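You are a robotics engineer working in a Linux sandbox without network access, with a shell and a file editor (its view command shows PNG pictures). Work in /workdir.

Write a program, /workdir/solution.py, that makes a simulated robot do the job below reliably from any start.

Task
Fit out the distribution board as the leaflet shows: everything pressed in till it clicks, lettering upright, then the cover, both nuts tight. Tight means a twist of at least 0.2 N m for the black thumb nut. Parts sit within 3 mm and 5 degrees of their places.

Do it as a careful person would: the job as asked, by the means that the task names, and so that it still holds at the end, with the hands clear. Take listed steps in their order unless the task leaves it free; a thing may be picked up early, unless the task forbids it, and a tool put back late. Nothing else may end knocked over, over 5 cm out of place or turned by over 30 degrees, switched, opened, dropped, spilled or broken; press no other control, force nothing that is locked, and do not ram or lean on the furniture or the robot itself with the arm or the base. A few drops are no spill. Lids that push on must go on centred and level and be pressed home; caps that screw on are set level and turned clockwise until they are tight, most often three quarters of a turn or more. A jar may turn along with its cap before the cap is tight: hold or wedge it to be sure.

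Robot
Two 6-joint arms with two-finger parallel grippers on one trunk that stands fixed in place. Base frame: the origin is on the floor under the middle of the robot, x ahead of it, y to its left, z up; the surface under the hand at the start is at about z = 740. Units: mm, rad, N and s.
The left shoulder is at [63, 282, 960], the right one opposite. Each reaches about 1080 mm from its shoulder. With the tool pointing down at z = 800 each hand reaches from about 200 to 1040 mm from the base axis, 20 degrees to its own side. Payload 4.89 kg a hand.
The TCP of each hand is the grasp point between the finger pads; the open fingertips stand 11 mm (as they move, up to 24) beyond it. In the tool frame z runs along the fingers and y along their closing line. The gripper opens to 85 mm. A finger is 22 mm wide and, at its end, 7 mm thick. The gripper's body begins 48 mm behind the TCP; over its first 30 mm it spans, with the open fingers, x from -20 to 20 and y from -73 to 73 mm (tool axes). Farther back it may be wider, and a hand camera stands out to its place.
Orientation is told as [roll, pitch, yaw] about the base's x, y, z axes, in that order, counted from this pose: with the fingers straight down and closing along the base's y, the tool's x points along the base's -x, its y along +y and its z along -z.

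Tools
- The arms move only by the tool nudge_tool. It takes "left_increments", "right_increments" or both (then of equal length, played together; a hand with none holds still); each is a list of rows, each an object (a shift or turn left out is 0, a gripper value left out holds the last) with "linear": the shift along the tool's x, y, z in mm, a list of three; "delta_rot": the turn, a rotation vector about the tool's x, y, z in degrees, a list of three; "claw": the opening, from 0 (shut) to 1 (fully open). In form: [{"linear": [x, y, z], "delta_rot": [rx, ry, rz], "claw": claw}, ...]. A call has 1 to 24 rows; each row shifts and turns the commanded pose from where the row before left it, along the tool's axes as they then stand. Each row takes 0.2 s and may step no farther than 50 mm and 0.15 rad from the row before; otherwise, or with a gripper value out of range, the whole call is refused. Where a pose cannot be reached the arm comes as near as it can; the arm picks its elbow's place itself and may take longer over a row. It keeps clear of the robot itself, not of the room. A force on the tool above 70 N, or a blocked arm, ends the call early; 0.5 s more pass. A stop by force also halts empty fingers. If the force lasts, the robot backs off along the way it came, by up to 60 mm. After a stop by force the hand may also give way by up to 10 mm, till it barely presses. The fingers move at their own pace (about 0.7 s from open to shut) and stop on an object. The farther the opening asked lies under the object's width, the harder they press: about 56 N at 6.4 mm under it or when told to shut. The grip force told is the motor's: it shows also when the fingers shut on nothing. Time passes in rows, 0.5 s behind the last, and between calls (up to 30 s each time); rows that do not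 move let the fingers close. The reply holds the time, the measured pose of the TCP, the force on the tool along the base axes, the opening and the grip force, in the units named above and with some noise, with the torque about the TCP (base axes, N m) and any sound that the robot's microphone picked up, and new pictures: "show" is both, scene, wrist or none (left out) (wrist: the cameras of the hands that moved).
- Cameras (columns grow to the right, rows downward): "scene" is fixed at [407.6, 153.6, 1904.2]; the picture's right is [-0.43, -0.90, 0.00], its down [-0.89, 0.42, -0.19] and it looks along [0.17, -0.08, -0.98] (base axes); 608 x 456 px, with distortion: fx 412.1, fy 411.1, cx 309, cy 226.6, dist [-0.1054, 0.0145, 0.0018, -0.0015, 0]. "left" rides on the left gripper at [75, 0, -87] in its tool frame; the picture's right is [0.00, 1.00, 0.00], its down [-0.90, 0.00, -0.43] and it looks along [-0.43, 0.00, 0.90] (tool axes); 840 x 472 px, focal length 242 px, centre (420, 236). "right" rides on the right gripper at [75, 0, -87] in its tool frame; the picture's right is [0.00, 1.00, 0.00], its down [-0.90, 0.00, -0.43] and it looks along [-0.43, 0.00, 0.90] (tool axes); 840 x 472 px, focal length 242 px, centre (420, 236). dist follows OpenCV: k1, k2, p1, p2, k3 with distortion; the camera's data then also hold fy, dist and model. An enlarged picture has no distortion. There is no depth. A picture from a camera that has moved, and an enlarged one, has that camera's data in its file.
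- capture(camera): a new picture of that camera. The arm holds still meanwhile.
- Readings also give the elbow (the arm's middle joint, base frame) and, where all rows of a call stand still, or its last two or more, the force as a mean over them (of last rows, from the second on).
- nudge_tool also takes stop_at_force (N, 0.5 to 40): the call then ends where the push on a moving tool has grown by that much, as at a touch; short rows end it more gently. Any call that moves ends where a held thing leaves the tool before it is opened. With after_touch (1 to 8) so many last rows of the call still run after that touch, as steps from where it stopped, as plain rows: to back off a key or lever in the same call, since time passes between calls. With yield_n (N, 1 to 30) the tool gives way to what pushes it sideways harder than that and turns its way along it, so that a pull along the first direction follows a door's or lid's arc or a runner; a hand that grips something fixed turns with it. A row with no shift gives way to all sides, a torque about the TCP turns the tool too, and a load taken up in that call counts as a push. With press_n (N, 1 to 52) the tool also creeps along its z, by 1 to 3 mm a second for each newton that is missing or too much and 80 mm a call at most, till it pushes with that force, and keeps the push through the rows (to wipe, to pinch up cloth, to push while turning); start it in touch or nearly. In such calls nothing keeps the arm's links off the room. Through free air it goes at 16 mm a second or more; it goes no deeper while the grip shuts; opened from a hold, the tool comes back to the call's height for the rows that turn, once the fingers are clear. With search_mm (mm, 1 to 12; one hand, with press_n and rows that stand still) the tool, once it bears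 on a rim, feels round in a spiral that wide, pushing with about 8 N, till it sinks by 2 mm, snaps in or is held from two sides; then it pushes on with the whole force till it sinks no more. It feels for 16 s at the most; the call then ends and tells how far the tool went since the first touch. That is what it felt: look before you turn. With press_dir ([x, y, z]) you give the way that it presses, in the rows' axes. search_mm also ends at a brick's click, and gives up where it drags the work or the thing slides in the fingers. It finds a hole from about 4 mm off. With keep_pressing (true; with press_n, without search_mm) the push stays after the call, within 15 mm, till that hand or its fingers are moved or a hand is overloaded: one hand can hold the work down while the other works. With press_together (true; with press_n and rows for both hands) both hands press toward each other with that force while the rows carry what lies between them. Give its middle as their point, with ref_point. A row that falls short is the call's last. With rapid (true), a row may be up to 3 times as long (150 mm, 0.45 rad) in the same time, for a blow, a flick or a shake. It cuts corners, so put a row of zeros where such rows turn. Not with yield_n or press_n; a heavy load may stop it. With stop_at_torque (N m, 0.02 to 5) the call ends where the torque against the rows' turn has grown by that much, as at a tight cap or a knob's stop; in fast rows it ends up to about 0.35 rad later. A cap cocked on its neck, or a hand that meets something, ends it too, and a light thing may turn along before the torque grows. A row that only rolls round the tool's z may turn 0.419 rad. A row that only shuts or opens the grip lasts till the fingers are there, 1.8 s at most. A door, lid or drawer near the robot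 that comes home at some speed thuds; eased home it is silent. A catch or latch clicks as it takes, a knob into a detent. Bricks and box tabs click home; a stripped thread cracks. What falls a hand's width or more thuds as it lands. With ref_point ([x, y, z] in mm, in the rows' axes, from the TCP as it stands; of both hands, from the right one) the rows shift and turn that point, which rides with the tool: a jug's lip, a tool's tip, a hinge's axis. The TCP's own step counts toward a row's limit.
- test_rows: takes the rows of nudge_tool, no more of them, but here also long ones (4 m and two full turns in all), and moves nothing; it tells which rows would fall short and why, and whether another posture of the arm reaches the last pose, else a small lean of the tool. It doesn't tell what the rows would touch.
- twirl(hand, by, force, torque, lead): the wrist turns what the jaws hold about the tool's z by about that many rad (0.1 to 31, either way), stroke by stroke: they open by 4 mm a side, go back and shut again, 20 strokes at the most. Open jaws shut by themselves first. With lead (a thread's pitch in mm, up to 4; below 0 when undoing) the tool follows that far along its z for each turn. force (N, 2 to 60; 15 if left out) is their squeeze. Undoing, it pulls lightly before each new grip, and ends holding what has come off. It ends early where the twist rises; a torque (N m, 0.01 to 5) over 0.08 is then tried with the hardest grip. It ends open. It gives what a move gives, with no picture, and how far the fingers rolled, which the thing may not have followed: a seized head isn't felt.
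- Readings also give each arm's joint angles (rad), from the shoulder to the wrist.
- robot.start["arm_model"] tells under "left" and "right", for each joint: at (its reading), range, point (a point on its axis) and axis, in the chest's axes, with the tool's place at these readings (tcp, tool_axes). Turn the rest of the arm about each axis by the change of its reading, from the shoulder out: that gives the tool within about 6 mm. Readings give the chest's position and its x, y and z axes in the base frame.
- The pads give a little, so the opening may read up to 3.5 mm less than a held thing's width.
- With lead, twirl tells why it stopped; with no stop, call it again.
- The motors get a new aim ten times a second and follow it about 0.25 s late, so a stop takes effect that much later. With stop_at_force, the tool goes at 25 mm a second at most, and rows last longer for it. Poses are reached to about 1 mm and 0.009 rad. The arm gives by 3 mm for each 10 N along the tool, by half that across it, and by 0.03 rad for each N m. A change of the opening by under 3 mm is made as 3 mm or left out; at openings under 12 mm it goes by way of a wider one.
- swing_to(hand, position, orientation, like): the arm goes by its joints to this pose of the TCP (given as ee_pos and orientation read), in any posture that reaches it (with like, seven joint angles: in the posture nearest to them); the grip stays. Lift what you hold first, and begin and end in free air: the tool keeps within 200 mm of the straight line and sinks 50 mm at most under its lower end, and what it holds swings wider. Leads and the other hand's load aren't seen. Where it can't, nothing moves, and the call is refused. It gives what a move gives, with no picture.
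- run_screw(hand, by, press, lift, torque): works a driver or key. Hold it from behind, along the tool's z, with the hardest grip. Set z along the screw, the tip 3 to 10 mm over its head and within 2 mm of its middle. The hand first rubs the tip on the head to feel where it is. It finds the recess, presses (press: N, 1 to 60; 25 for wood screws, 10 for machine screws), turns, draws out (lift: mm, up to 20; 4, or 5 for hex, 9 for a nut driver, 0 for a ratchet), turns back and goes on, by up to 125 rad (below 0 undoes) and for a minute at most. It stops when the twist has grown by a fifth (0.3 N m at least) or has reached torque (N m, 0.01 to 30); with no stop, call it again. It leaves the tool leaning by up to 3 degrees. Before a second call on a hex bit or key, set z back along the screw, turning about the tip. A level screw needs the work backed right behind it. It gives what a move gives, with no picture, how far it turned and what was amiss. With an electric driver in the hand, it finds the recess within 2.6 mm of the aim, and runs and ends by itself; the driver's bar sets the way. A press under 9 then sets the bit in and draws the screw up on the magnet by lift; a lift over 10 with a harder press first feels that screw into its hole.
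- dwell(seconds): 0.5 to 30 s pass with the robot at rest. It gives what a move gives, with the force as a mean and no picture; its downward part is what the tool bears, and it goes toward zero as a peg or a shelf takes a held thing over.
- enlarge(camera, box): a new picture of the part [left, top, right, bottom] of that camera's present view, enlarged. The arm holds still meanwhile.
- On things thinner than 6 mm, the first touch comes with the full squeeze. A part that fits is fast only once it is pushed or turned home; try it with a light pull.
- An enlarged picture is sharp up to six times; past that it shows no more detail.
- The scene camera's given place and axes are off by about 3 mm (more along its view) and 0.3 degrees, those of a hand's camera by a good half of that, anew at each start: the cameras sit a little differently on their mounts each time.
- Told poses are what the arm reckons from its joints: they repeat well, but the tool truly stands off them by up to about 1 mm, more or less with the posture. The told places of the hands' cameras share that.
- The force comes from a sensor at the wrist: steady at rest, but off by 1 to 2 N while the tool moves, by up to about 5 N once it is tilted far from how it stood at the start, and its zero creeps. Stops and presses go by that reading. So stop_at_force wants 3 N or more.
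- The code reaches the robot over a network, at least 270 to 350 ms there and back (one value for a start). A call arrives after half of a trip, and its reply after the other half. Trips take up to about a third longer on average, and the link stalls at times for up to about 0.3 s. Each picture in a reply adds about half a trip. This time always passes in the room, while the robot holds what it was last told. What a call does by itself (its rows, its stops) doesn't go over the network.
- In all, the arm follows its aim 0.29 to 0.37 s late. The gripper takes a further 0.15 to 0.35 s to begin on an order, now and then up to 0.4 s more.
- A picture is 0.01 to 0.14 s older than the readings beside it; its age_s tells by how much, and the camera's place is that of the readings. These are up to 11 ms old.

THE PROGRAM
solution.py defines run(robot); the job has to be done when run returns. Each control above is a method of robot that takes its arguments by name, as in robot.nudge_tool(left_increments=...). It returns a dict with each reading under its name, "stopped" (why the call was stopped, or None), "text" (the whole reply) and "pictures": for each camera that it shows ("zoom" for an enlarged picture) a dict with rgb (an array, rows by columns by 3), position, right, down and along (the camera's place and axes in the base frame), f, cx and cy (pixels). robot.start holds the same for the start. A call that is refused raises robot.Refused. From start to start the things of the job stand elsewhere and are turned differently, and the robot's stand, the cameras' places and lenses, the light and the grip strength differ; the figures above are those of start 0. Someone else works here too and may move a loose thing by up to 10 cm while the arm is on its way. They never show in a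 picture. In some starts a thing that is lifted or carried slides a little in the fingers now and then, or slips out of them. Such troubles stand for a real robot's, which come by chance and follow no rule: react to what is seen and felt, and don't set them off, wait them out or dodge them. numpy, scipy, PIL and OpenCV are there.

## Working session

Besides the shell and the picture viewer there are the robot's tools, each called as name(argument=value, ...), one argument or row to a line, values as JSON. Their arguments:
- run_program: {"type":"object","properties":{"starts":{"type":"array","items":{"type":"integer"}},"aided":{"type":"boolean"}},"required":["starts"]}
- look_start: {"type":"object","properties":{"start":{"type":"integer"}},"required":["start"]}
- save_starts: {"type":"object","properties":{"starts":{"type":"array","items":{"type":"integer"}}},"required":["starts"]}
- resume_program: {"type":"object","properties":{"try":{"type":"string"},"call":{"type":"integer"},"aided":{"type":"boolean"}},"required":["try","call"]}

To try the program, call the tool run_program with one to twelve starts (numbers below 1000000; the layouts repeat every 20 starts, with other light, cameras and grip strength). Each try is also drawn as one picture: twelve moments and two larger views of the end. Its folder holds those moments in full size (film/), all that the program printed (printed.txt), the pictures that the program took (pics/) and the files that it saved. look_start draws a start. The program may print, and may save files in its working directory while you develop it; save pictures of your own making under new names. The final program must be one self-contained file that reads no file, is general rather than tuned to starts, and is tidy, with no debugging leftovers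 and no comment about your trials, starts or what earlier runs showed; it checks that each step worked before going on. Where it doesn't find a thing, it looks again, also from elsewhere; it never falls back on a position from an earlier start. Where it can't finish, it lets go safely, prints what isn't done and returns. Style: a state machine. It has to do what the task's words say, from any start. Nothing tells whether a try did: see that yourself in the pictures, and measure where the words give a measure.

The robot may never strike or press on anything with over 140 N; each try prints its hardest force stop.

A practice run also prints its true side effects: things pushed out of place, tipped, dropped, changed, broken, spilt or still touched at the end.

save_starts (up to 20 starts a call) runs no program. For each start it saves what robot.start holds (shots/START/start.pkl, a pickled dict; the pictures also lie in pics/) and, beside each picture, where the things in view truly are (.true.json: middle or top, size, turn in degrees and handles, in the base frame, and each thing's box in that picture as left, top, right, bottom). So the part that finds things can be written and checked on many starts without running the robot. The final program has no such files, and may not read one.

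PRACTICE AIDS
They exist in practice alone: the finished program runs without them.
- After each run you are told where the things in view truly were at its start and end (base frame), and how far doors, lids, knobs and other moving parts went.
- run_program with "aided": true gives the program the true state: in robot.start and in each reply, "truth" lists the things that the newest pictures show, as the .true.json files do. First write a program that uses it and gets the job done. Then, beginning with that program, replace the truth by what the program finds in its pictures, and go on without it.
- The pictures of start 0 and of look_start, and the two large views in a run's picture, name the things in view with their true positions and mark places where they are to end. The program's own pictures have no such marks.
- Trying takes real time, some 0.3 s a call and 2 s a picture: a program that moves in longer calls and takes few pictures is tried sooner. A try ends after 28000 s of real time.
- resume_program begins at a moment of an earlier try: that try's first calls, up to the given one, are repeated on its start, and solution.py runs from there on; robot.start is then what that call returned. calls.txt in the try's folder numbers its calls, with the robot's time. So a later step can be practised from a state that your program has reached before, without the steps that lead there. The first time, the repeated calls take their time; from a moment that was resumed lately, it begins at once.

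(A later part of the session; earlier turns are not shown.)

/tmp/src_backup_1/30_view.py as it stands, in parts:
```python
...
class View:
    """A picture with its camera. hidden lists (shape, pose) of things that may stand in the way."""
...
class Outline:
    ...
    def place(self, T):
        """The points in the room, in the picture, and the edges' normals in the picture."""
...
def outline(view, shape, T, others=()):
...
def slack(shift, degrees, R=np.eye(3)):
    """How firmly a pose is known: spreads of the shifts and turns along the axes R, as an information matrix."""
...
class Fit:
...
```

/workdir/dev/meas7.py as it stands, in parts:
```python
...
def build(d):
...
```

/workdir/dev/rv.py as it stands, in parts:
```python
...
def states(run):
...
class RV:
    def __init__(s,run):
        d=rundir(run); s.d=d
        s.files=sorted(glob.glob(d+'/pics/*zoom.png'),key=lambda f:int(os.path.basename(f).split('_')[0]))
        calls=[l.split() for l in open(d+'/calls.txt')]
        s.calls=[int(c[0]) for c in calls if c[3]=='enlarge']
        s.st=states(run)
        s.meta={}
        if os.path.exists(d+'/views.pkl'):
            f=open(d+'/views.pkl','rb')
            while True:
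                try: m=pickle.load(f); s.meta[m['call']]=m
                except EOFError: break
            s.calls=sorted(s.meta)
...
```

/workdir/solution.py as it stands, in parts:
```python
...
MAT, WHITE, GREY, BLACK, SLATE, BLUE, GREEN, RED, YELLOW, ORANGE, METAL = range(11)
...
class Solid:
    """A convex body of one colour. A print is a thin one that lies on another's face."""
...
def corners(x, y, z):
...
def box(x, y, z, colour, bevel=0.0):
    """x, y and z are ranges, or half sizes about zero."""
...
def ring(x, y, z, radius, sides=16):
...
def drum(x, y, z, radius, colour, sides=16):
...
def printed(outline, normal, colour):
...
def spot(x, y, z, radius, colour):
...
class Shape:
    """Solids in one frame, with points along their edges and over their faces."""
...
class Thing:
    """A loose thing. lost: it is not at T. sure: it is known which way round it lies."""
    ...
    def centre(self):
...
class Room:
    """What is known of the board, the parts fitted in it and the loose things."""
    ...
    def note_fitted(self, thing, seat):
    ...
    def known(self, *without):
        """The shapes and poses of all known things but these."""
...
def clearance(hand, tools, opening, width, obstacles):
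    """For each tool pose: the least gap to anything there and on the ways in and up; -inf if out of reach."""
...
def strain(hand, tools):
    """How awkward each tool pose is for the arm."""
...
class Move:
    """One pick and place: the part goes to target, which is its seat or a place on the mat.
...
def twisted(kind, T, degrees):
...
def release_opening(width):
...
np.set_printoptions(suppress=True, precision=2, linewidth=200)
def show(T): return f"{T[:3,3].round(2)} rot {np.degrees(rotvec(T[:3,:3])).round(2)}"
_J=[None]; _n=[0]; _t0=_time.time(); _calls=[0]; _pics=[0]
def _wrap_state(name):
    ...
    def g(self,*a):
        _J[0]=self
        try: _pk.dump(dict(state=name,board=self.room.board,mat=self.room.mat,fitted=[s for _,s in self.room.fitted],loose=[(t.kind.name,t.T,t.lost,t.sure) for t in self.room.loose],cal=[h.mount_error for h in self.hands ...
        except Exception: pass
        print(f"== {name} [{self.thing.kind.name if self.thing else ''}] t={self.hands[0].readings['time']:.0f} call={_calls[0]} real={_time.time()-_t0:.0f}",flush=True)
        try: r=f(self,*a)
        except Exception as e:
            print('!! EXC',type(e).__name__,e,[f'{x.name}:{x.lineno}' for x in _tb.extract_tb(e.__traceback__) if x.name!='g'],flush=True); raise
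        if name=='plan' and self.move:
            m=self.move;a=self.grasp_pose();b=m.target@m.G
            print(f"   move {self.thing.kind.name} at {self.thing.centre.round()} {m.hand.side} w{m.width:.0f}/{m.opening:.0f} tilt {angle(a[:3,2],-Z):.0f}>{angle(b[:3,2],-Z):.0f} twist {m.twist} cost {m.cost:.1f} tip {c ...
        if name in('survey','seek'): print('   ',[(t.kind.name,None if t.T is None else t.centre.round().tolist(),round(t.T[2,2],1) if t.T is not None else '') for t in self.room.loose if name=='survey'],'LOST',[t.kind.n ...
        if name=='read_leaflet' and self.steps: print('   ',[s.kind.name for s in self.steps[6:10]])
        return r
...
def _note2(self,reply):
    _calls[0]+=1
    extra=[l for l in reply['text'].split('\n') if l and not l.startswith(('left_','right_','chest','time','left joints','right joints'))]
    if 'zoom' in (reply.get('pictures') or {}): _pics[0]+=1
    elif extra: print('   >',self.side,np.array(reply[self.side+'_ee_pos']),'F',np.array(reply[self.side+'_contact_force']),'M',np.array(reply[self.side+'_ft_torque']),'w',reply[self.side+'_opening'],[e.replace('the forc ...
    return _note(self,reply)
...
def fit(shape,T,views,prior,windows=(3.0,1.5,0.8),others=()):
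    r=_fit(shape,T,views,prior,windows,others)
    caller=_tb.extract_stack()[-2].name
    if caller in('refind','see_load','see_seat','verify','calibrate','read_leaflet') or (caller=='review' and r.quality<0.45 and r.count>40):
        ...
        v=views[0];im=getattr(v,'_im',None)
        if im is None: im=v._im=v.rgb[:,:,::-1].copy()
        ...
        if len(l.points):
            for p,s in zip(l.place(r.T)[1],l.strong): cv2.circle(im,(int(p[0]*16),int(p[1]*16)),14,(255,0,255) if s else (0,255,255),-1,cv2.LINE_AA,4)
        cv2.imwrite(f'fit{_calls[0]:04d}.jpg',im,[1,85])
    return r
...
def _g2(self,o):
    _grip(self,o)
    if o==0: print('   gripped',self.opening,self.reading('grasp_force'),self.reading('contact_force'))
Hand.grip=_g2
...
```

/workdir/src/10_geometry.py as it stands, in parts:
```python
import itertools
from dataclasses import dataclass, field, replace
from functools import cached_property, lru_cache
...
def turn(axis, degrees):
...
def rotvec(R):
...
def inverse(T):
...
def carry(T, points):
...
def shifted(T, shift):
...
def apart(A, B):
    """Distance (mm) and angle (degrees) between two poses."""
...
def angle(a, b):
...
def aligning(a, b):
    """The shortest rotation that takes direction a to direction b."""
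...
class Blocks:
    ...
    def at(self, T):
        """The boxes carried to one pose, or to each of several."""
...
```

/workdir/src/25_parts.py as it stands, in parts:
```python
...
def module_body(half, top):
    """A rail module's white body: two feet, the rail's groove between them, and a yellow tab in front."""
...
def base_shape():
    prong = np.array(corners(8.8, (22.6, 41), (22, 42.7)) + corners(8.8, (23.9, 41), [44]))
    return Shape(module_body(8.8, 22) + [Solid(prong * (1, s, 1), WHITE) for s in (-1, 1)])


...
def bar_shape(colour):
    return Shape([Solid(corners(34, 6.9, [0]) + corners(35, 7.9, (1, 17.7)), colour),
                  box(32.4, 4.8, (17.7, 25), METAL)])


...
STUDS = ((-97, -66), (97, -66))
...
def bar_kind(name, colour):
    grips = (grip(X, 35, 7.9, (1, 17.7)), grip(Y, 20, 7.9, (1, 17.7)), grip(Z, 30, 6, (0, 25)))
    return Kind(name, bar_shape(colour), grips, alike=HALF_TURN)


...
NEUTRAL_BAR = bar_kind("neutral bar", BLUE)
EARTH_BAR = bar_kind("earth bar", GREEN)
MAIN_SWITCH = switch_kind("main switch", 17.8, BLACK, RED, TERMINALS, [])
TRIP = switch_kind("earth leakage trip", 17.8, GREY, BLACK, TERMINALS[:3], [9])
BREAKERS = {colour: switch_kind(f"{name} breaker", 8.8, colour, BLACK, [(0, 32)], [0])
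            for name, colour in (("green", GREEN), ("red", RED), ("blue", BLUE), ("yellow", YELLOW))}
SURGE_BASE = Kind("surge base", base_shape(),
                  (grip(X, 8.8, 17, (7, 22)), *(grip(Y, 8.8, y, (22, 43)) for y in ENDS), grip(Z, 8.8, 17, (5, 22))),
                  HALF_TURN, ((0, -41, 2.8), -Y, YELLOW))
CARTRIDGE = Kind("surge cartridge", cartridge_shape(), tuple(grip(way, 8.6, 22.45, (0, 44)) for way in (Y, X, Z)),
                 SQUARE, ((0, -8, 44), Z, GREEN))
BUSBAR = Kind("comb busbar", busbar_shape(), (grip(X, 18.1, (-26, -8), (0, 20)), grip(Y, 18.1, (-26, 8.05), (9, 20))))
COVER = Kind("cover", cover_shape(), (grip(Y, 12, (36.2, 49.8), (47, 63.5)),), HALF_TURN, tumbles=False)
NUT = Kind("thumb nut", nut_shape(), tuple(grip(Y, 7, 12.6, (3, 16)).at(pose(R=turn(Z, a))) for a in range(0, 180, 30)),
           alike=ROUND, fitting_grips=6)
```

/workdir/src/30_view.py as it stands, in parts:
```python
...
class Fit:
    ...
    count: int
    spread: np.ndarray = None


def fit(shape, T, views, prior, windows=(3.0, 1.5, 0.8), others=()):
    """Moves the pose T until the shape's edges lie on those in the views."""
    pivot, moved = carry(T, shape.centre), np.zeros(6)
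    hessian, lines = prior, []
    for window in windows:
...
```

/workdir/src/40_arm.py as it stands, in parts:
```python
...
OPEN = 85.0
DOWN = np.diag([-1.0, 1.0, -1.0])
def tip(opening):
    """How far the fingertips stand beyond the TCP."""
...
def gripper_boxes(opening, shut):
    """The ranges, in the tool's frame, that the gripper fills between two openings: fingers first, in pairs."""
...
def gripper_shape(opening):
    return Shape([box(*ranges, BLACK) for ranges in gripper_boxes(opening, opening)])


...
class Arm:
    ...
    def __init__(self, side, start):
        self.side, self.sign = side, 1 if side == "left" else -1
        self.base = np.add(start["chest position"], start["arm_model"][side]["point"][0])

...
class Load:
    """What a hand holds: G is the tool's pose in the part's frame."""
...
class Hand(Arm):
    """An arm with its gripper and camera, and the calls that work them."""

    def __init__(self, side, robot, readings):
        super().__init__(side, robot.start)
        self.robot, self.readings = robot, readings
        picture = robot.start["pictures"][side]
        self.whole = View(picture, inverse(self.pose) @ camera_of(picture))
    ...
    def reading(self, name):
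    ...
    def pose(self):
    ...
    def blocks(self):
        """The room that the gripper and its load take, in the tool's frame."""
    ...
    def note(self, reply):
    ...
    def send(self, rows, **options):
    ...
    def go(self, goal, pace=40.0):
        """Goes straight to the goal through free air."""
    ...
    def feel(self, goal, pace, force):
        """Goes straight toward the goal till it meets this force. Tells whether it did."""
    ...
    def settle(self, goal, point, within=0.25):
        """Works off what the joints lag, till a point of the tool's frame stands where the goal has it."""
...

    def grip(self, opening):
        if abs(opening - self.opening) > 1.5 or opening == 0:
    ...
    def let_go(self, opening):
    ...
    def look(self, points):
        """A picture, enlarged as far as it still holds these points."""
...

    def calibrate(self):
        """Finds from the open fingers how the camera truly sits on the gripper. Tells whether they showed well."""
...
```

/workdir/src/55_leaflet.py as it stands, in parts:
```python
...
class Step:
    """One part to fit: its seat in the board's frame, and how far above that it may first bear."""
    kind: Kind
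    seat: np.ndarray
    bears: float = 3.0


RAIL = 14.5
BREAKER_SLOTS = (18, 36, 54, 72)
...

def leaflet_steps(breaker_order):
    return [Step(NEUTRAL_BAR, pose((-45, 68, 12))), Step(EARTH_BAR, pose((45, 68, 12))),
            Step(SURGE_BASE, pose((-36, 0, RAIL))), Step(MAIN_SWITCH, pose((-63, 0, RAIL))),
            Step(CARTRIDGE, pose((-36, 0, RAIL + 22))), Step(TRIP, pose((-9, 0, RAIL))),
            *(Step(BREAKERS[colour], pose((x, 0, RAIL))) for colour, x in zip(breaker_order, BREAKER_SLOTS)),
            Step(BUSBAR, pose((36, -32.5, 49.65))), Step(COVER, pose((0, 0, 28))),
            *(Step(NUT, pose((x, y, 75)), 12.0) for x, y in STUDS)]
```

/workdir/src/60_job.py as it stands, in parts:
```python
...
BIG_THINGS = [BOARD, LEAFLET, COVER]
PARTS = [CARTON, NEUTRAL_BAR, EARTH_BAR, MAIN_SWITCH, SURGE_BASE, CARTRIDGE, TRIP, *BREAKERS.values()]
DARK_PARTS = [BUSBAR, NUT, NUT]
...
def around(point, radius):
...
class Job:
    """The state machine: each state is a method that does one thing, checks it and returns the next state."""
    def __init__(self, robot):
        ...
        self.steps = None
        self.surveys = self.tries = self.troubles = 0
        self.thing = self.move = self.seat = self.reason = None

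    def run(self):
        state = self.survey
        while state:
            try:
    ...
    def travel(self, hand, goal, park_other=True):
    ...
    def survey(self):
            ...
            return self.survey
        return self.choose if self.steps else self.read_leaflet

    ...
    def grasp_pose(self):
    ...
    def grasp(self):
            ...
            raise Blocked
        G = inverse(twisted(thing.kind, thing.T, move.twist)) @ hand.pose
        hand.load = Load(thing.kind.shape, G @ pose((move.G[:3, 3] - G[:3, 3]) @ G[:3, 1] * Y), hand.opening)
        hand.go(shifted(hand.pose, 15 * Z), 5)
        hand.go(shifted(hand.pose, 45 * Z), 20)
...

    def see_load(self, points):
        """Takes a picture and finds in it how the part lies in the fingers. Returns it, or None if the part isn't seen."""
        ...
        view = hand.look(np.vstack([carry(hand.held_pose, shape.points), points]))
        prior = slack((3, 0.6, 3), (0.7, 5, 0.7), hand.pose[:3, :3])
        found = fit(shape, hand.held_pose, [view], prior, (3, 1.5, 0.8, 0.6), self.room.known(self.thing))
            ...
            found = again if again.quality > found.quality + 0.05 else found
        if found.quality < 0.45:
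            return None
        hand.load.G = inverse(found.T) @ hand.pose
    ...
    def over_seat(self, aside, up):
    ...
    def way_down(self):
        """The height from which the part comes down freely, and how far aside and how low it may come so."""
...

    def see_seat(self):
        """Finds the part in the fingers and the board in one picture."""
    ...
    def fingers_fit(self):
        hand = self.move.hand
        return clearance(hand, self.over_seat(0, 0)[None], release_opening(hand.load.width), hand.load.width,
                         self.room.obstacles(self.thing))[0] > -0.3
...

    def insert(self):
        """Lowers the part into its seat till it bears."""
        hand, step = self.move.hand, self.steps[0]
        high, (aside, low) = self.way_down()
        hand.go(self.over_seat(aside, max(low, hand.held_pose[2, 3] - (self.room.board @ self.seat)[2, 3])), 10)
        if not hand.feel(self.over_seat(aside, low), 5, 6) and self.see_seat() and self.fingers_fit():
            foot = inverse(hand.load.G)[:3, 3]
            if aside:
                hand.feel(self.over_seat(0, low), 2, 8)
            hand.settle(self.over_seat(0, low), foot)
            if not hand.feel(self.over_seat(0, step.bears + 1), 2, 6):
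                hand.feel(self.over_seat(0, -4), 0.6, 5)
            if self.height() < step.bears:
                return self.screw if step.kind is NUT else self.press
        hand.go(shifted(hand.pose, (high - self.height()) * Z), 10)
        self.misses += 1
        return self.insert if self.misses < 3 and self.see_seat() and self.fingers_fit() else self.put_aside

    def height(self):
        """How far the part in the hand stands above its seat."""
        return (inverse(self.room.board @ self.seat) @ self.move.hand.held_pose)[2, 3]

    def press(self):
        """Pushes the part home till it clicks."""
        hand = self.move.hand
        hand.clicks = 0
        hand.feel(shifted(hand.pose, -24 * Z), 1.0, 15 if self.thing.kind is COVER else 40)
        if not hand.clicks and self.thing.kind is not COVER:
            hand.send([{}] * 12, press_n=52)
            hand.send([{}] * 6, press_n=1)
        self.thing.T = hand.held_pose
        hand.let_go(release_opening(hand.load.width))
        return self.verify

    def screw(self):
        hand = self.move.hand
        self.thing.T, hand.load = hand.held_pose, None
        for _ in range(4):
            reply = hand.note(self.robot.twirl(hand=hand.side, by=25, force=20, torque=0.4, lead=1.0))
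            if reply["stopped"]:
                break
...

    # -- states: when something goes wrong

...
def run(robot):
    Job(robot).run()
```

View /workdir/pics/m.png

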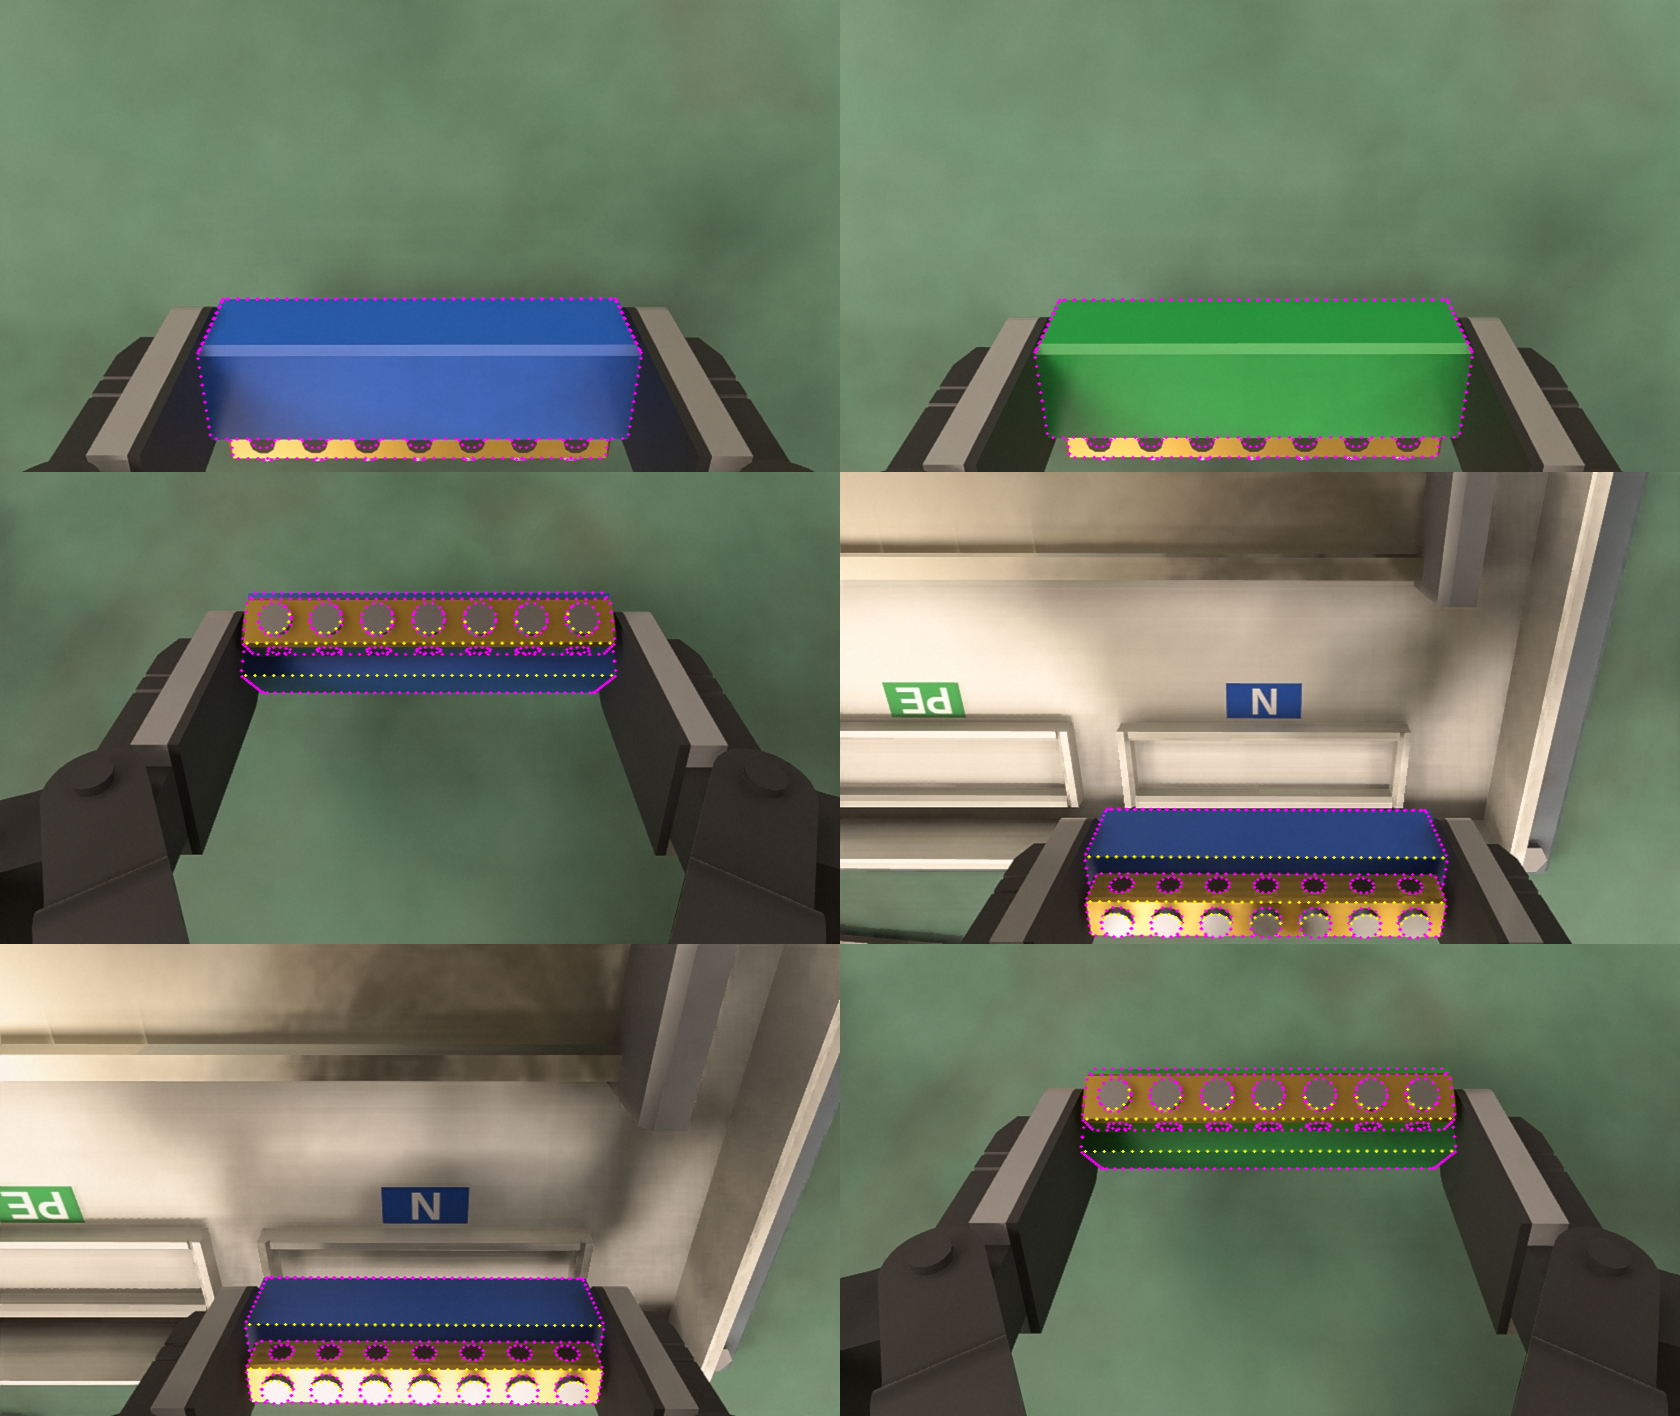

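```bash
cd /workdir && python3 - <<'EOF'
import re
def sub(f,a,b,n=1):
    s=open(f).read(); assert s.count(a)>=1,(f,a); open(f,'w').write(s.replace(a,b) if n==0 else s.replace(a,b,n))
P='src/25_parts.py'
sub(P,'''    return Shape([Solid(corners(34, 6.9, [0]) + corners(35, 7.9, (1, 17.7)), colour),
                  box(32.4, 4.8, (17.7, 25), METAL)])
''','''    solids = [Solid(corners(34, 7, [0]) + corners(35, 8, (1, 18)), colour), box(32.7, 4.05, (18, 26), METAL)]
    for x in (-27.15, -9.05, 9.05, 27.15):
        solids.append(drum(x, 0, (26, 27.7), 2.85, METAL, 10))
        solids += [printed([(a, s * 4.05, b) for a, b, _ in ring(x, 21.5, 0, 2.27, 10)], s * Y, BLACK) for s in (-1, 1)]
    return Shape(solids)
''')
sub(P,"grips = (grip(X, 35, 7.9, (1, 17.7)), grip(Y, 20, 7.9, (1, 17.7)), grip(Z, 30, 6, (0, 25)))","grips = (grip(X, 35, 8, (1, 18)), grip(Y, 20, 8, (1, 18)), grip(Z, 30, 4, (0, 26)))")
sub(P,'''    return Shape(module_body(8.8, 22) + [Solid(prong * (1, s, 1), WHITE) for s in (-1, 1)])''',
'''    return Shape(module_body(8.8, 22) + [Solid(prong * (1, s, 1), WHITE) for s in (-1, 1)]
                 + [spot(0, y, 44, 4.25, GREY) for y in (-32, 32)])''')
sub('src/10_geometry.py','dataclass, field, replace','dataclass, replace')
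A='src/40_arm.py'
sub(A,'''    return Shape([box(*ranges, BLACK) for ranges in gripper_boxes(opening, opening)])''',
'''    """What the gripper hides. Its pads are taken a little thick, since edges that touch them are no guide."""
    return Shape([box(*ranges, BLACK) for ranges in gripper_boxes(opening, opening - 1.6)])''')
sub(A,'''    def grip(self, opening):''','''    def push(self, forces):
        """Pushes straight down with one force after the other till something clicks, and eases off again."""
        down = (-Z @ self.pose[:3, :3]).tolist()
        for force in forces:
            if not self.clicks:
                self.send([{}] * 9, press_n=force, press_dir=down)
        self.send([{}] * 5, press_n=1, press_dir=down)

    def grip(self, opening):''')
L='src/55_leaflet.py'
sub(L,'''    """One part to fit: its seat in the board's frame, and how far above that it may first bear."""
    kind: Kind
    seat: np.ndarray
    bears: float = 3.0
''','''    """One part to fit: its seat in the board's frame, the point of it on which fingertips can push it home,
    and how far above its seat it may begin to bear."""
    kind: Kind
    seat: np.ndarray
    push_at: tuple = None
    bears: float = 3.0
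''')
s=open(L).read()
s=s[:s.index('def leaflet_steps')]+'''def leaflet_steps(breaker_order):
    nose = (0, 6, 66)
    return [Step(NEUTRAL_BAR, pose((-45, 68, 13)), (0, 0, 26)),
            Step(EARTH_BAR, pose((45, 68, 13)), (0, 0, 26)),
            Step(SURGE_BASE, pose((-36, 0, RAIL)), (0, 0, 22)),
            Step(MAIN_SWITCH, pose((-63, 0, RAIL)), nose),
            Step(CARTRIDGE, pose((-36, 0, RAIL + 22)), (3, 0, 44), 15.5),
            Step(TRIP, pose((-9, 0, RAIL)), nose),
            *(Step(BREAKERS[colour], pose((x, 0, RAIL)), nose) for colour, x in zip(breaker_order, BREAKER_SLOTS)),
            Step(BUSBAR, pose((36, -32.5, 49.65)), (0, -2.5, 20), 8.0),
            Step(COVER, pose((0, 0, 28))),
            *(Step(NUT, pose((x, y, 75)), bears=12.0) for x, y in STUDS)]
'''
open(L,'w').write(s)
J='src/60_job.py'
sub(J,"self.surveys = self.tries = self.troubles = 0","self.surveys = self.tries = self.misses = self.troubles = 0")
sub(J,'''        G = inverse(twisted(thing.kind, thing.T, move.twist)) @ hand.pose
        hand.load =''','''        G = inverse(twisted(thing.kind, thing.T, move.twist)) @ hand.pose
        G[:3, :3] = aligning(G[:3, 1], move.G[:3, 1]) @ G[:3, :3]
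        hand.load =''')
s=open(J).read()
a=s.index("        prior = slack((3, 0.6, 3), (0.7, 5, 0.7), hand.pose[:3, :3])");b=s.index("        if found.quality < 0.45:\n            return None")
s=s[:a]+'''        axes, known = hand.pose[:3, :3], self.room.known(self.thing)
        found = fit(shape, hand.held_pose, [view], slack(0.6, 0.2, axes), (2, 1, 0.6), known)
        if found.quality < 0.8:
            slides = [pose((x, 0, z + 15), turn(Y, a)) @ pose(-15 * Z)
                      for x in (-6, 0, 6) for z in (-5, 0, 6, 12) for a in (-24, -12, 0, 12, 24)]
            prior = slack((3, 0.6, 3), (0.5, 3, 0.5), axes)
            rough = [fit(shape, hand.pose @ slide @ inverse(hand.load.G), [view], prior, (4, 2)) for slide in slides]
            again = fit(shape, max(rough, key=Fit.support).T, [view], prior, (1.5, 0.8, 0.6), known)
            found = again if again.support() > found.support() + 0.06 else found
'''+s[b:]
a=s.index("    def insert(self):");b=s.index("    # -- states: when something goes wrong")
s=s[:a]+'''    def insert(self):
        """Lowers the part into its seat till it bears."""
        hand, step = self.move.hand, self.steps[0]
        _, (aside, low) = self.way_down()
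        hand.clicks = 0
        hand.go(self.over_seat(aside, max(low, self.height())), 10)
        if hand.feel(self.over_seat(aside, low), 5, 6) or not self.see_seat() or not self.fingers_fit():
            return self.lift_out
        if aside:
            hand.feel(self.over_seat(0, low), 2, 8)
        hand.settle(self.over_seat(0, low), inverse(hand.load.G)[:3, 3])
        hand.feel(self.over_seat(0, min(low, step.bears + 1)), 2.5, 6)
        for force in (6, 14):
            if self.height() > step.bears - 1 and not hand.clicks:
                hand.feel(shifted(hand.pose, -(self.height() - step.bears + 4 + force / 2) * Z), 1, force)
        if self.height() > step.bears + 0.5:
            return self.lift_out
        return self.screw if step.kind is NUT else self.press

    def height(self):
        """How far the part in the hand stands above its seat."""
        return (inverse(self.room.board @ self.seat) @ self.move.hand.held_pose)[2, 3]

    def lift_out(self):
        """Draws a part that does not go in back out, for another go or to take it anew."""
        hand = self.move.hand
        hand.go(shifted(hand.pose, (self.way_down()[0] - self.height()) * Z), 6)
        self.misses += 1
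        return self.insert if self.misses < 3 and self.see_seat() and self.fingers_fit() else self.put_aside

    def press(self):
        """Pushes the part home till it clicks."""
        hand = self.move.hand
        hand.push((12,) if self.thing.kind is COVER else (20,) if self.thing.kind is BUSBAR else (24, 38, 52))
        self.height()
        self.thing.T = hand.held_pose
        hand.let_go(release_opening(hand.load.width))
        return self.verify

    def push(self):
        """Pushes a part that lies loose in its seat home with the shut fingertips."""
        hand, seat = self.move.hand, self.room.board @ self.steps[0].seat
        tools = np.array([seat @ pose(self.steps[0].push_at, turn(Z, yaw) @ DOWN) @ pose(-tip(0) * Z)
                          for yaw in range(0, 360, 90)])
        obstacles = self.room.obstacles(self.thing) + self.thing.kind.shape.blocks.at(shifted(seat, -3 * Z))
        tool = tools[np.argmax(clearance(hand, tools, 0, 0, obstacles) - strain(hand, tools))]
        self.misses += 1
        hand.grip(0)
        self.travel(hand, tool @ pose(-50 * Z))
        hand.settle(tool @ pose(-50 * Z), tip(0) * Z, 0.5)
        hand.feel(tool, 3, 5)
        hand.push((24, 38, 52))
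        return self.verify

    def screw(self):
        hand = self.move.hand
        self.thing.T, hand.load = hand.held_pose, None
        for _ in range(4):
            reply = hand.note(self.robot.twirl(hand=hand.side, by=25, force=20, torque=0.4, lead=1.0))
            if reply["stopped"]:
                break
        return self.verify

    def verify(self):
        """Draws the hand back and looks whether the part sits in its place."""
        hand, thing, room, step = self.move.hand, self.thing, self.room, self.steps[0]
        hand.go(hand.pose @ pose(-25 * Z), 6)
        hand.go(hand.pose @ pose(-50 * Z), 25)
        hand.grip(OPEN)
        shape, seat = thing.kind.shape, room.board @ self.seat
        view = hand.look(np.vstack([carry(seat, shape.points), around(seat[:3, 3], 60)]))
        board = fit(room.assembly, room.board, [view], slack(1.5, 0.3), (2, 1, 0.6), [(shape, seat)]).T
        seat = board @ self.seat
        found = fit(shape, seat, [view], slack(2, 2), (3, 1.5, 0.8, 0.6), [(room.assembly, board)])
        distance, tilt = apart(found.T, seat)
        in_place = found.quality > 0.5 and distance < 2.5 and tilt < 4
        if hand.clicks or in_place and not step.push_at:
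            room.note_fitted(thing, self.seat)
            self.steps.pop(0)
            self.tries = 0
            return self.choose
        thing.T = found.T if found.quality > 0.5 else thing.T
        return self.push if step.push_at and self.misses < 3 else self.choose

'''+s[b:]
open(J,'w').write(s)
sub('src/30_view.py','''    spread: np.ndarray = None

''','''    spread: np.ndarray = None

    def support(self):
        """The quality, less what a few edge points could show by chance."""
        return self.quality - 1.5 / np.sqrt(self.count + 1)

''')
EOF
cat > dev/hooks.py <<'EOF'


# ---- development hooks (not part of the final program)
import time as _time, traceback as _tb, pickle as _pk
np.set_printoptions(suppress=True, precision=2, linewidth=200)
def show(T): return f"{T[:3,3].round(2)} rot {np.degrees(rotvec(T[:3,:3])).round(2)}"
_J=[None]; _n=[0]; _t0=_time.time(); _calls=[0]; _pics=[0]
def _dump(self,name):
    L=self.room.loose; m=self.move
    return dict(state=name,board=self.room.board,mat=self.room.mat,fitted=[(_kind_of(sh).name,s) for sh,s in self.room.fitted],
      loose=[(t.kind.name,t.T,t.lost,t.sure) for t in L],cal=[h.mount_error for h in self.hands],calls=_calls[0],
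      thing=L.index(self.thing) if self.thing in L else None, seat=self.seat,
      order=[s.kind.name for s in self.steps] if self.steps else None,
      move=m and dict(m.__dict__,hand=self.hands.index(m.hand)), loads=[h.load and (h.load.G,h.load.width) for h in self.hands],
      hands=[(h.base,h.whole.camera,h.whole.f,h.whole.middle,h.whole.size,h.clicks) for h in self.hands],readings={k:v for k,v in self.hands[0].readings.items() if k not in('pictures','arm_model','truth')},
      counters={k:v for k,v in self.__dict__.items() if isinstance(v,(int,float))})
_KINDS={k.name:k for k in BIG_THINGS+PARTS+DARK_PARTS}
def _kind_of(sh): return next(k for k in _KINDS.values() if k.shape is sh)
def _wrap_state(name):
    f=getattr(Job,name)
    def g(self,*a):
        _J[0]=self
        try: _pk.dump(_dump(self,name),open('states.pkl','ab'))
        except Exception as e: print('dump failed',e)
        print(f"== {name} [{self.thing.kind.name if self.thing else ''}] t={self.hands[0].readings['time']:.0f} call={_calls[0]} real={_time.time()-_t0:.0f}",flush=True)
        try: r=f(self,*a)
        except Exception as e:
            print('!! EXC',type(e).__name__,e,[f'{x.name}:{x.lineno}' for x in _tb.extract_tb(e.__traceback__) if x.name!='g'],flush=True); raise
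        if name=='plan' and self.move:
            m=self.move;a=self.grasp_pose();b=m.target@m.G
            print(f"   move {self.thing.kind.name} at {self.thing.centre.round()} {m.hand.side} w{m.width:.0f}/{m.opening:.0f} tilt {angle(a[:3,2],-Z):.0f}>{angle(b[:3,2],-Z):.0f} twist {m.twist} cost {m.cost:.1f} tip {carry(m.G,tip(m.width)*Z).round(1)} to {'seat' if m.fitting else m.target[:2,3].round()}")
        if name in('survey','seek'): print('   ',[(t.kind.name,None if t.T is None else t.centre.round().astype(int).tolist(),round(float(t.T[2,2]),1) if t.T is not None else '') for t in self.room.loose if name=='survey' or t is self.thing],'LOST',[t.kind.name for t in self.room.loose if t.lost])
        if name=='read_leaflet' and self.steps: print('   ',[s.kind.name for s in self.steps[6:10]])
        if name=='finish': print('\n'.join(['.'*150]*0))
        return r
    g.__name__=name
    setattr(Job,name,g)
for _s in 'survey read_leaflet choose seek identify plan approach grasp set_down put_aside bring insert lift_out press push screw verify after_drop back_off finish check'.split():
    if hasattr(Job,_s): _wrap_state(_s)
_note=Hand.note
def _note2(self,reply):
    _calls[0]+=1
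    extra=[l for l in reply['text'].split('\n') if l and not l.startswith(('left_','right_','chest','time','left joints','right joints'))]
    if 'zoom' in (reply.get('pictures') or {}): _pics[0]+=1
    elif extra or _tb.extract_stack()[-3].name=='push': print('   >',_calls[0],self.side,np.array(reply[self.side+'_ee_pos']),'F',np.array(reply[self.side+'_contact_force']),'M',np.array(reply[self.side+'_ft_torque']),'w',reply[self.side+'_opening'],[e.replace('the force on the tool changed by as much as was asked; the commanded pose now lies on the row\'s line, as far along as the tool got','touch')[:420] for e in extra])
    return _note(self,reply)
Hand.note=_note2
_pic=Hand.picture
def _pic2(self,frame):
    v=_pic(self,frame);v.call=_calls[0]
    _pk.dump(dict(call=_calls[0],side=self.side,camera=v.camera,pose=self.pose,opening=self.opening,G=self.load and self.load.G),open('views.pkl','ab'));return v
Hand.picture=_pic2
_fit=fit
def fit(shape,T,views,prior,windows=(3.0,1.5,0.8),others=()):
    r=_fit(shape,T,views,prior,windows,others)
    caller=_tb.extract_stack()[-2].name
    if caller=='see_load' and windows==(4,2): return r
    if caller in('refind','see_load','see_seat','verify','calibrate','read_leaflet') or (caller=='review' and r.quality<0.45 and r.count>40):
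        T0=_J[0].move.hand.held_pose if caller=='see_load' else T
        print(f"   fit {caller} pic{_calls[0]} r{shape.radius:.0f} q {r.quality:.2f} n {r.count} moved {show(inverse(T0)@r.T)}")
        v=views[0];im=getattr(v,'_im',None)
        if im is None: im=v._im=v.rgb[:,:,::-1].copy()
        l=outline(v,shape,r.T,others)
        if len(l.points):
            for p,s in zip(l.place(r.T)[1],l.strong): cv2.circle(im,(int(p[0]*16),int(p[1]*16)),14,((0,0,255) if caller=='see_load' and len(windows)==3 and windows[0]==1.5 else (255,0,255)) if s else (0,255,255),-1,cv2.LINE_AA,4)
        cv2.imwrite(f'fit{_calls[0]:04d}.jpg',im,[1,85])
    return r
_height=Job.height;_lasth=[None]
def _h2(self):
    r=_height(self)
    if r<24 and r!=_lasth[0]: print('   height',show(inverse(self.room.board@self.seat)@self.move.hand.held_pose),'F',self.move.hand.reading('contact_force'))
    _lasth[0]=r;return r
Job.height=_h2
_grip=Hand.grip
def _g2(self,o):
    _grip(self,o)
    if o==0: print('   gripped',self.opening,self.reading('grasp_force'),self.reading('contact_force'))
Hand.grip=_g2
_ms=mark_shows
def mark_shows(*a):
    r=_ms(*a)
    if r is not None: print('   mark',r)
    return r
def restore(S,robot=None):
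    job=Job.__new__(Job);job.robot=robot;readings=dict(S['readings'])
    if robot: readings.update({k:v for k,v in robot.start.items() if k!='pictures'})
    job.hands=[]
    for i,side in enumerate(('left','right')):
        h=Hand.__new__(Hand);h.side,h.sign=side,1-2*i;h.robot,h.readings=robot,readings
        h.base,cam,f,mid,size,h.clicks=S['hands'][i]
        h.whole=View(dict(rgb=np.zeros((size[1],size[0],3),np.uint8),f=f,cx=mid[0]+.5,cy=mid[1]+.5),cam);h.mount_error=S['cal'][i];h.load=None;job.hands.append(h)
    room=job.room=Room();room.board,room.mat=S['board'],S['mat']
    for n,seat in S['fitted']:
        t=Thing(_KINDS[n]);room.loose.append(t);room.note_fitted(t,seat)
    room.loose=[Thing(_KINDS[n],T,lost,sure) for n,T,lost,sure in S['loose']]
    job.thing=None if S['thing'] is None else room.loose[S['thing']];job.seat=S['seat'];job.reason=None
    job.move=S['move'] and Move(**dict(S['move'],hand=job.hands[S['move']['hand']]))
    for h,l in zip(job.hands,S['loads']):
        if l: h.load=Load(job.thing.kind.shape,*l)
    names=[n for n,_ in S['fitted']]+S['order']
    job.steps=leaflet_steps([next(c for c,k in BREAKERS.items() if k.name==n) for n in names[6:10]])[len(S['fitted']):]
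    job.__dict__.update(S['counters']);_calls[0]=S['calls'];_J[0]=job
    return job
EOF
cat > dev/resume.py <<'EOF'
# usage: resume.py run call [state]  -> builds solution.py that goes on from that state
import sys,base64,pickle,glob,subprocess,zlib
d=glob.glob(f'/workdir/runs/{sys.argv[1]}*')[0];f=open(d+'/states.pkl','rb');S=[]
while True:
    try: S.append(pickle.load(f))
    except EOFError: break
S=[s for s in S if s['calls']==int(sys.argv[2]) and (len(sys.argv)<4 or s['state']==sys.argv[3])][0]
open('/workdir/dev/_resume.py','w').write(f'''
import base64,zlib
_S=_pk.loads(zlib.decompress(base64.b64decode({base64.b64encode(zlib.compress(pickle.dumps(S)))!r})))
def run(robot):
    job=restore(_S,robot); job.run(getattr(job,_S['state']))
''')
print(d,S['state']);subprocess.run(['/workdir/dev/build.sh','99','dev/hooks.py','dev/_resume.py']+sys.argv[4:])
EOF
python3 - <<'EOF'
s=open('/workdir/src/60_job.py').read()
s=s.replace('''    def run(self):
        state = self.survey
        while state:''','''    def run(self, state):
        while state:''').replace("    Job(robot).run()","    job = Job(robot)\n    job.run(job.survey)")
open('/workdir/src/60_job.py','w').write(s)
EOF
dev/build.sh 99 dev/hooks.py && cat dev/tfind.py | head -40
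```

```text
2093 solution.py
from label import *
ALL=[[BOARD,LEAFLET,COVER],[CARTON,NEUTRAL_BAR,EARTH_BAR,MAIN_SWITCH,SURGE_BASE,CARTRIDGE,TRIP,*BREAKERS.values()],[BUSBAR,NUT,NUT]]
NAME={'cover':'board cover','thumb nut':'black thumb nut','leaflet':'board leaflet'}
if __name__=='__main__':
  out={}
  for i in [int(a) for a in sys.argv[1:]] or range(20):
    V=survey(i,range(9));t0=time.time();E=[Evidence(v) for v in V];known=[];res=[];A=mat_outline(E);ts=[time.time()-t0]
    for ks in ALL:
        f=search(ks,E,known,A);res+=f;known+=[(r[0].shape,r[1]) for r in f];ts.append(time.time()-t0)
    tr=truth(i);s=''
    for k,T in res:
        q=o=1
        c=[np.linalg.norm(carry(T,k.shape.centre)-t['centre']) for t in tr if t['name']==NAME.get(k.name,k.name)]
        if c and min(c)>(3 if k is not LEAFLET else 6) or q<0.6 or o<0.5: s+=f' [{k.name} {T[:2,3].round()} err {min(c) if c else -1:.1f} q {q:.2f} o {o:.2f}]'
    miss=[k.name for ks in ALL for k in set(ks) if ks.count(k)>[r[0] for r in res].count(k)]
    print(i,A.ravel().astype(int),np.round(ts,1),'MISS' if miss else '',miss,s,flush=True)
    out[i]=[(r[0].name,r[1]) for r in res]
    if len(sys.argv)==2: montage([draw(globals(),v,known) for v in V],2,'../pics/m.png',0.9)
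  [pickle.dump(v,open(f'../data/found{i}.pkl','wb')) for i,v in out.items()]
```

```bash
cd /workdir/dev && export OMP_NUM_THREADS=1 OPENBLAS_NUM_THREADS=1; (python3 tfind.py 0 1 2 3 4 5 6 7 8 9 > a.txt & python3 tfind.py 10 11 12 13 14 15 16 17 18 19 > b.txt; wait); cat a.txt b.txt
```

```text
0 [ 320 -565 1080  595] [ 1.3  4.  10.6 11.5]  [] 
1 [ 295 -610  980  540] [ 1.2  3.5 10.5 11.7]  [] 
2 [ 295 -560 1025  595] [ 1.2  3.9 10.5 11.4]  [] 
3 [ 295 -610  975  545] [ 1.1  3.8 10.2 11.7]  [] 
4 [ 315 -630 1075  495] [ 1.1  4.3 12.9 14.3]  [] 
5 [ 315 -610 1080  545] [ 1.1  4.  10.  11.2]  [] 
6 [ 295 -610  975  540] [ 1.1  3.5  9.7 10.6]  []  [thumb nut [ 724. -256.] err 3.7 q 1.00 o 1.00]
7 [ 295 -630  975  495] [ 1.2  3.7 10.3 11.2]  [] 
8 [ 295 -560  975  595] [ 1.1  3.8 12.3 13.4]  [] 
9 [ 315 -610 1080  545] [1.  3.2 8.8 9.9]  [] 
10 [ 315 -610 1075  540] [ 1.3  3.7 10.3 11.1]  [] 
11 [ 315 -610 1075  540] [ 1.2  3.6 10.4 11.7]  [] 
12 [ 300 -560 1030  595] [ 1.2  4.  10.7 12.4]  [] 
13 [ 295 -610  975  545] [ 1.2  3.9 12.2 13.6]  []  [thumb nut [ 695. -258.] err 3.0 q 1.00 o 1.00]
14 [ 365 -560 1125  590] [ 1.1  3.4  9.5 10.5]  []  [earth bar [1014.  279.] err 3.1 q 1.00 o 1.00]
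15 [ 300 -565 1025  595] [ 1.1  3.9 10.8 12.4]  [] 
16 [ 295 -610 1020  540] [ 1.1  3.6 10.9 12.3]  [] 
17 [ 365 -560 1120  590] [ 1.2  3.3  9.4 10.4]  [] 
18 [ 315 -630 1080  495] [ 1.1  3.2 10.6 11.9]  [] 
19 [ 300 -610 1025  545] [ 1.1  3.6 10.7 12.1]  [] 
```

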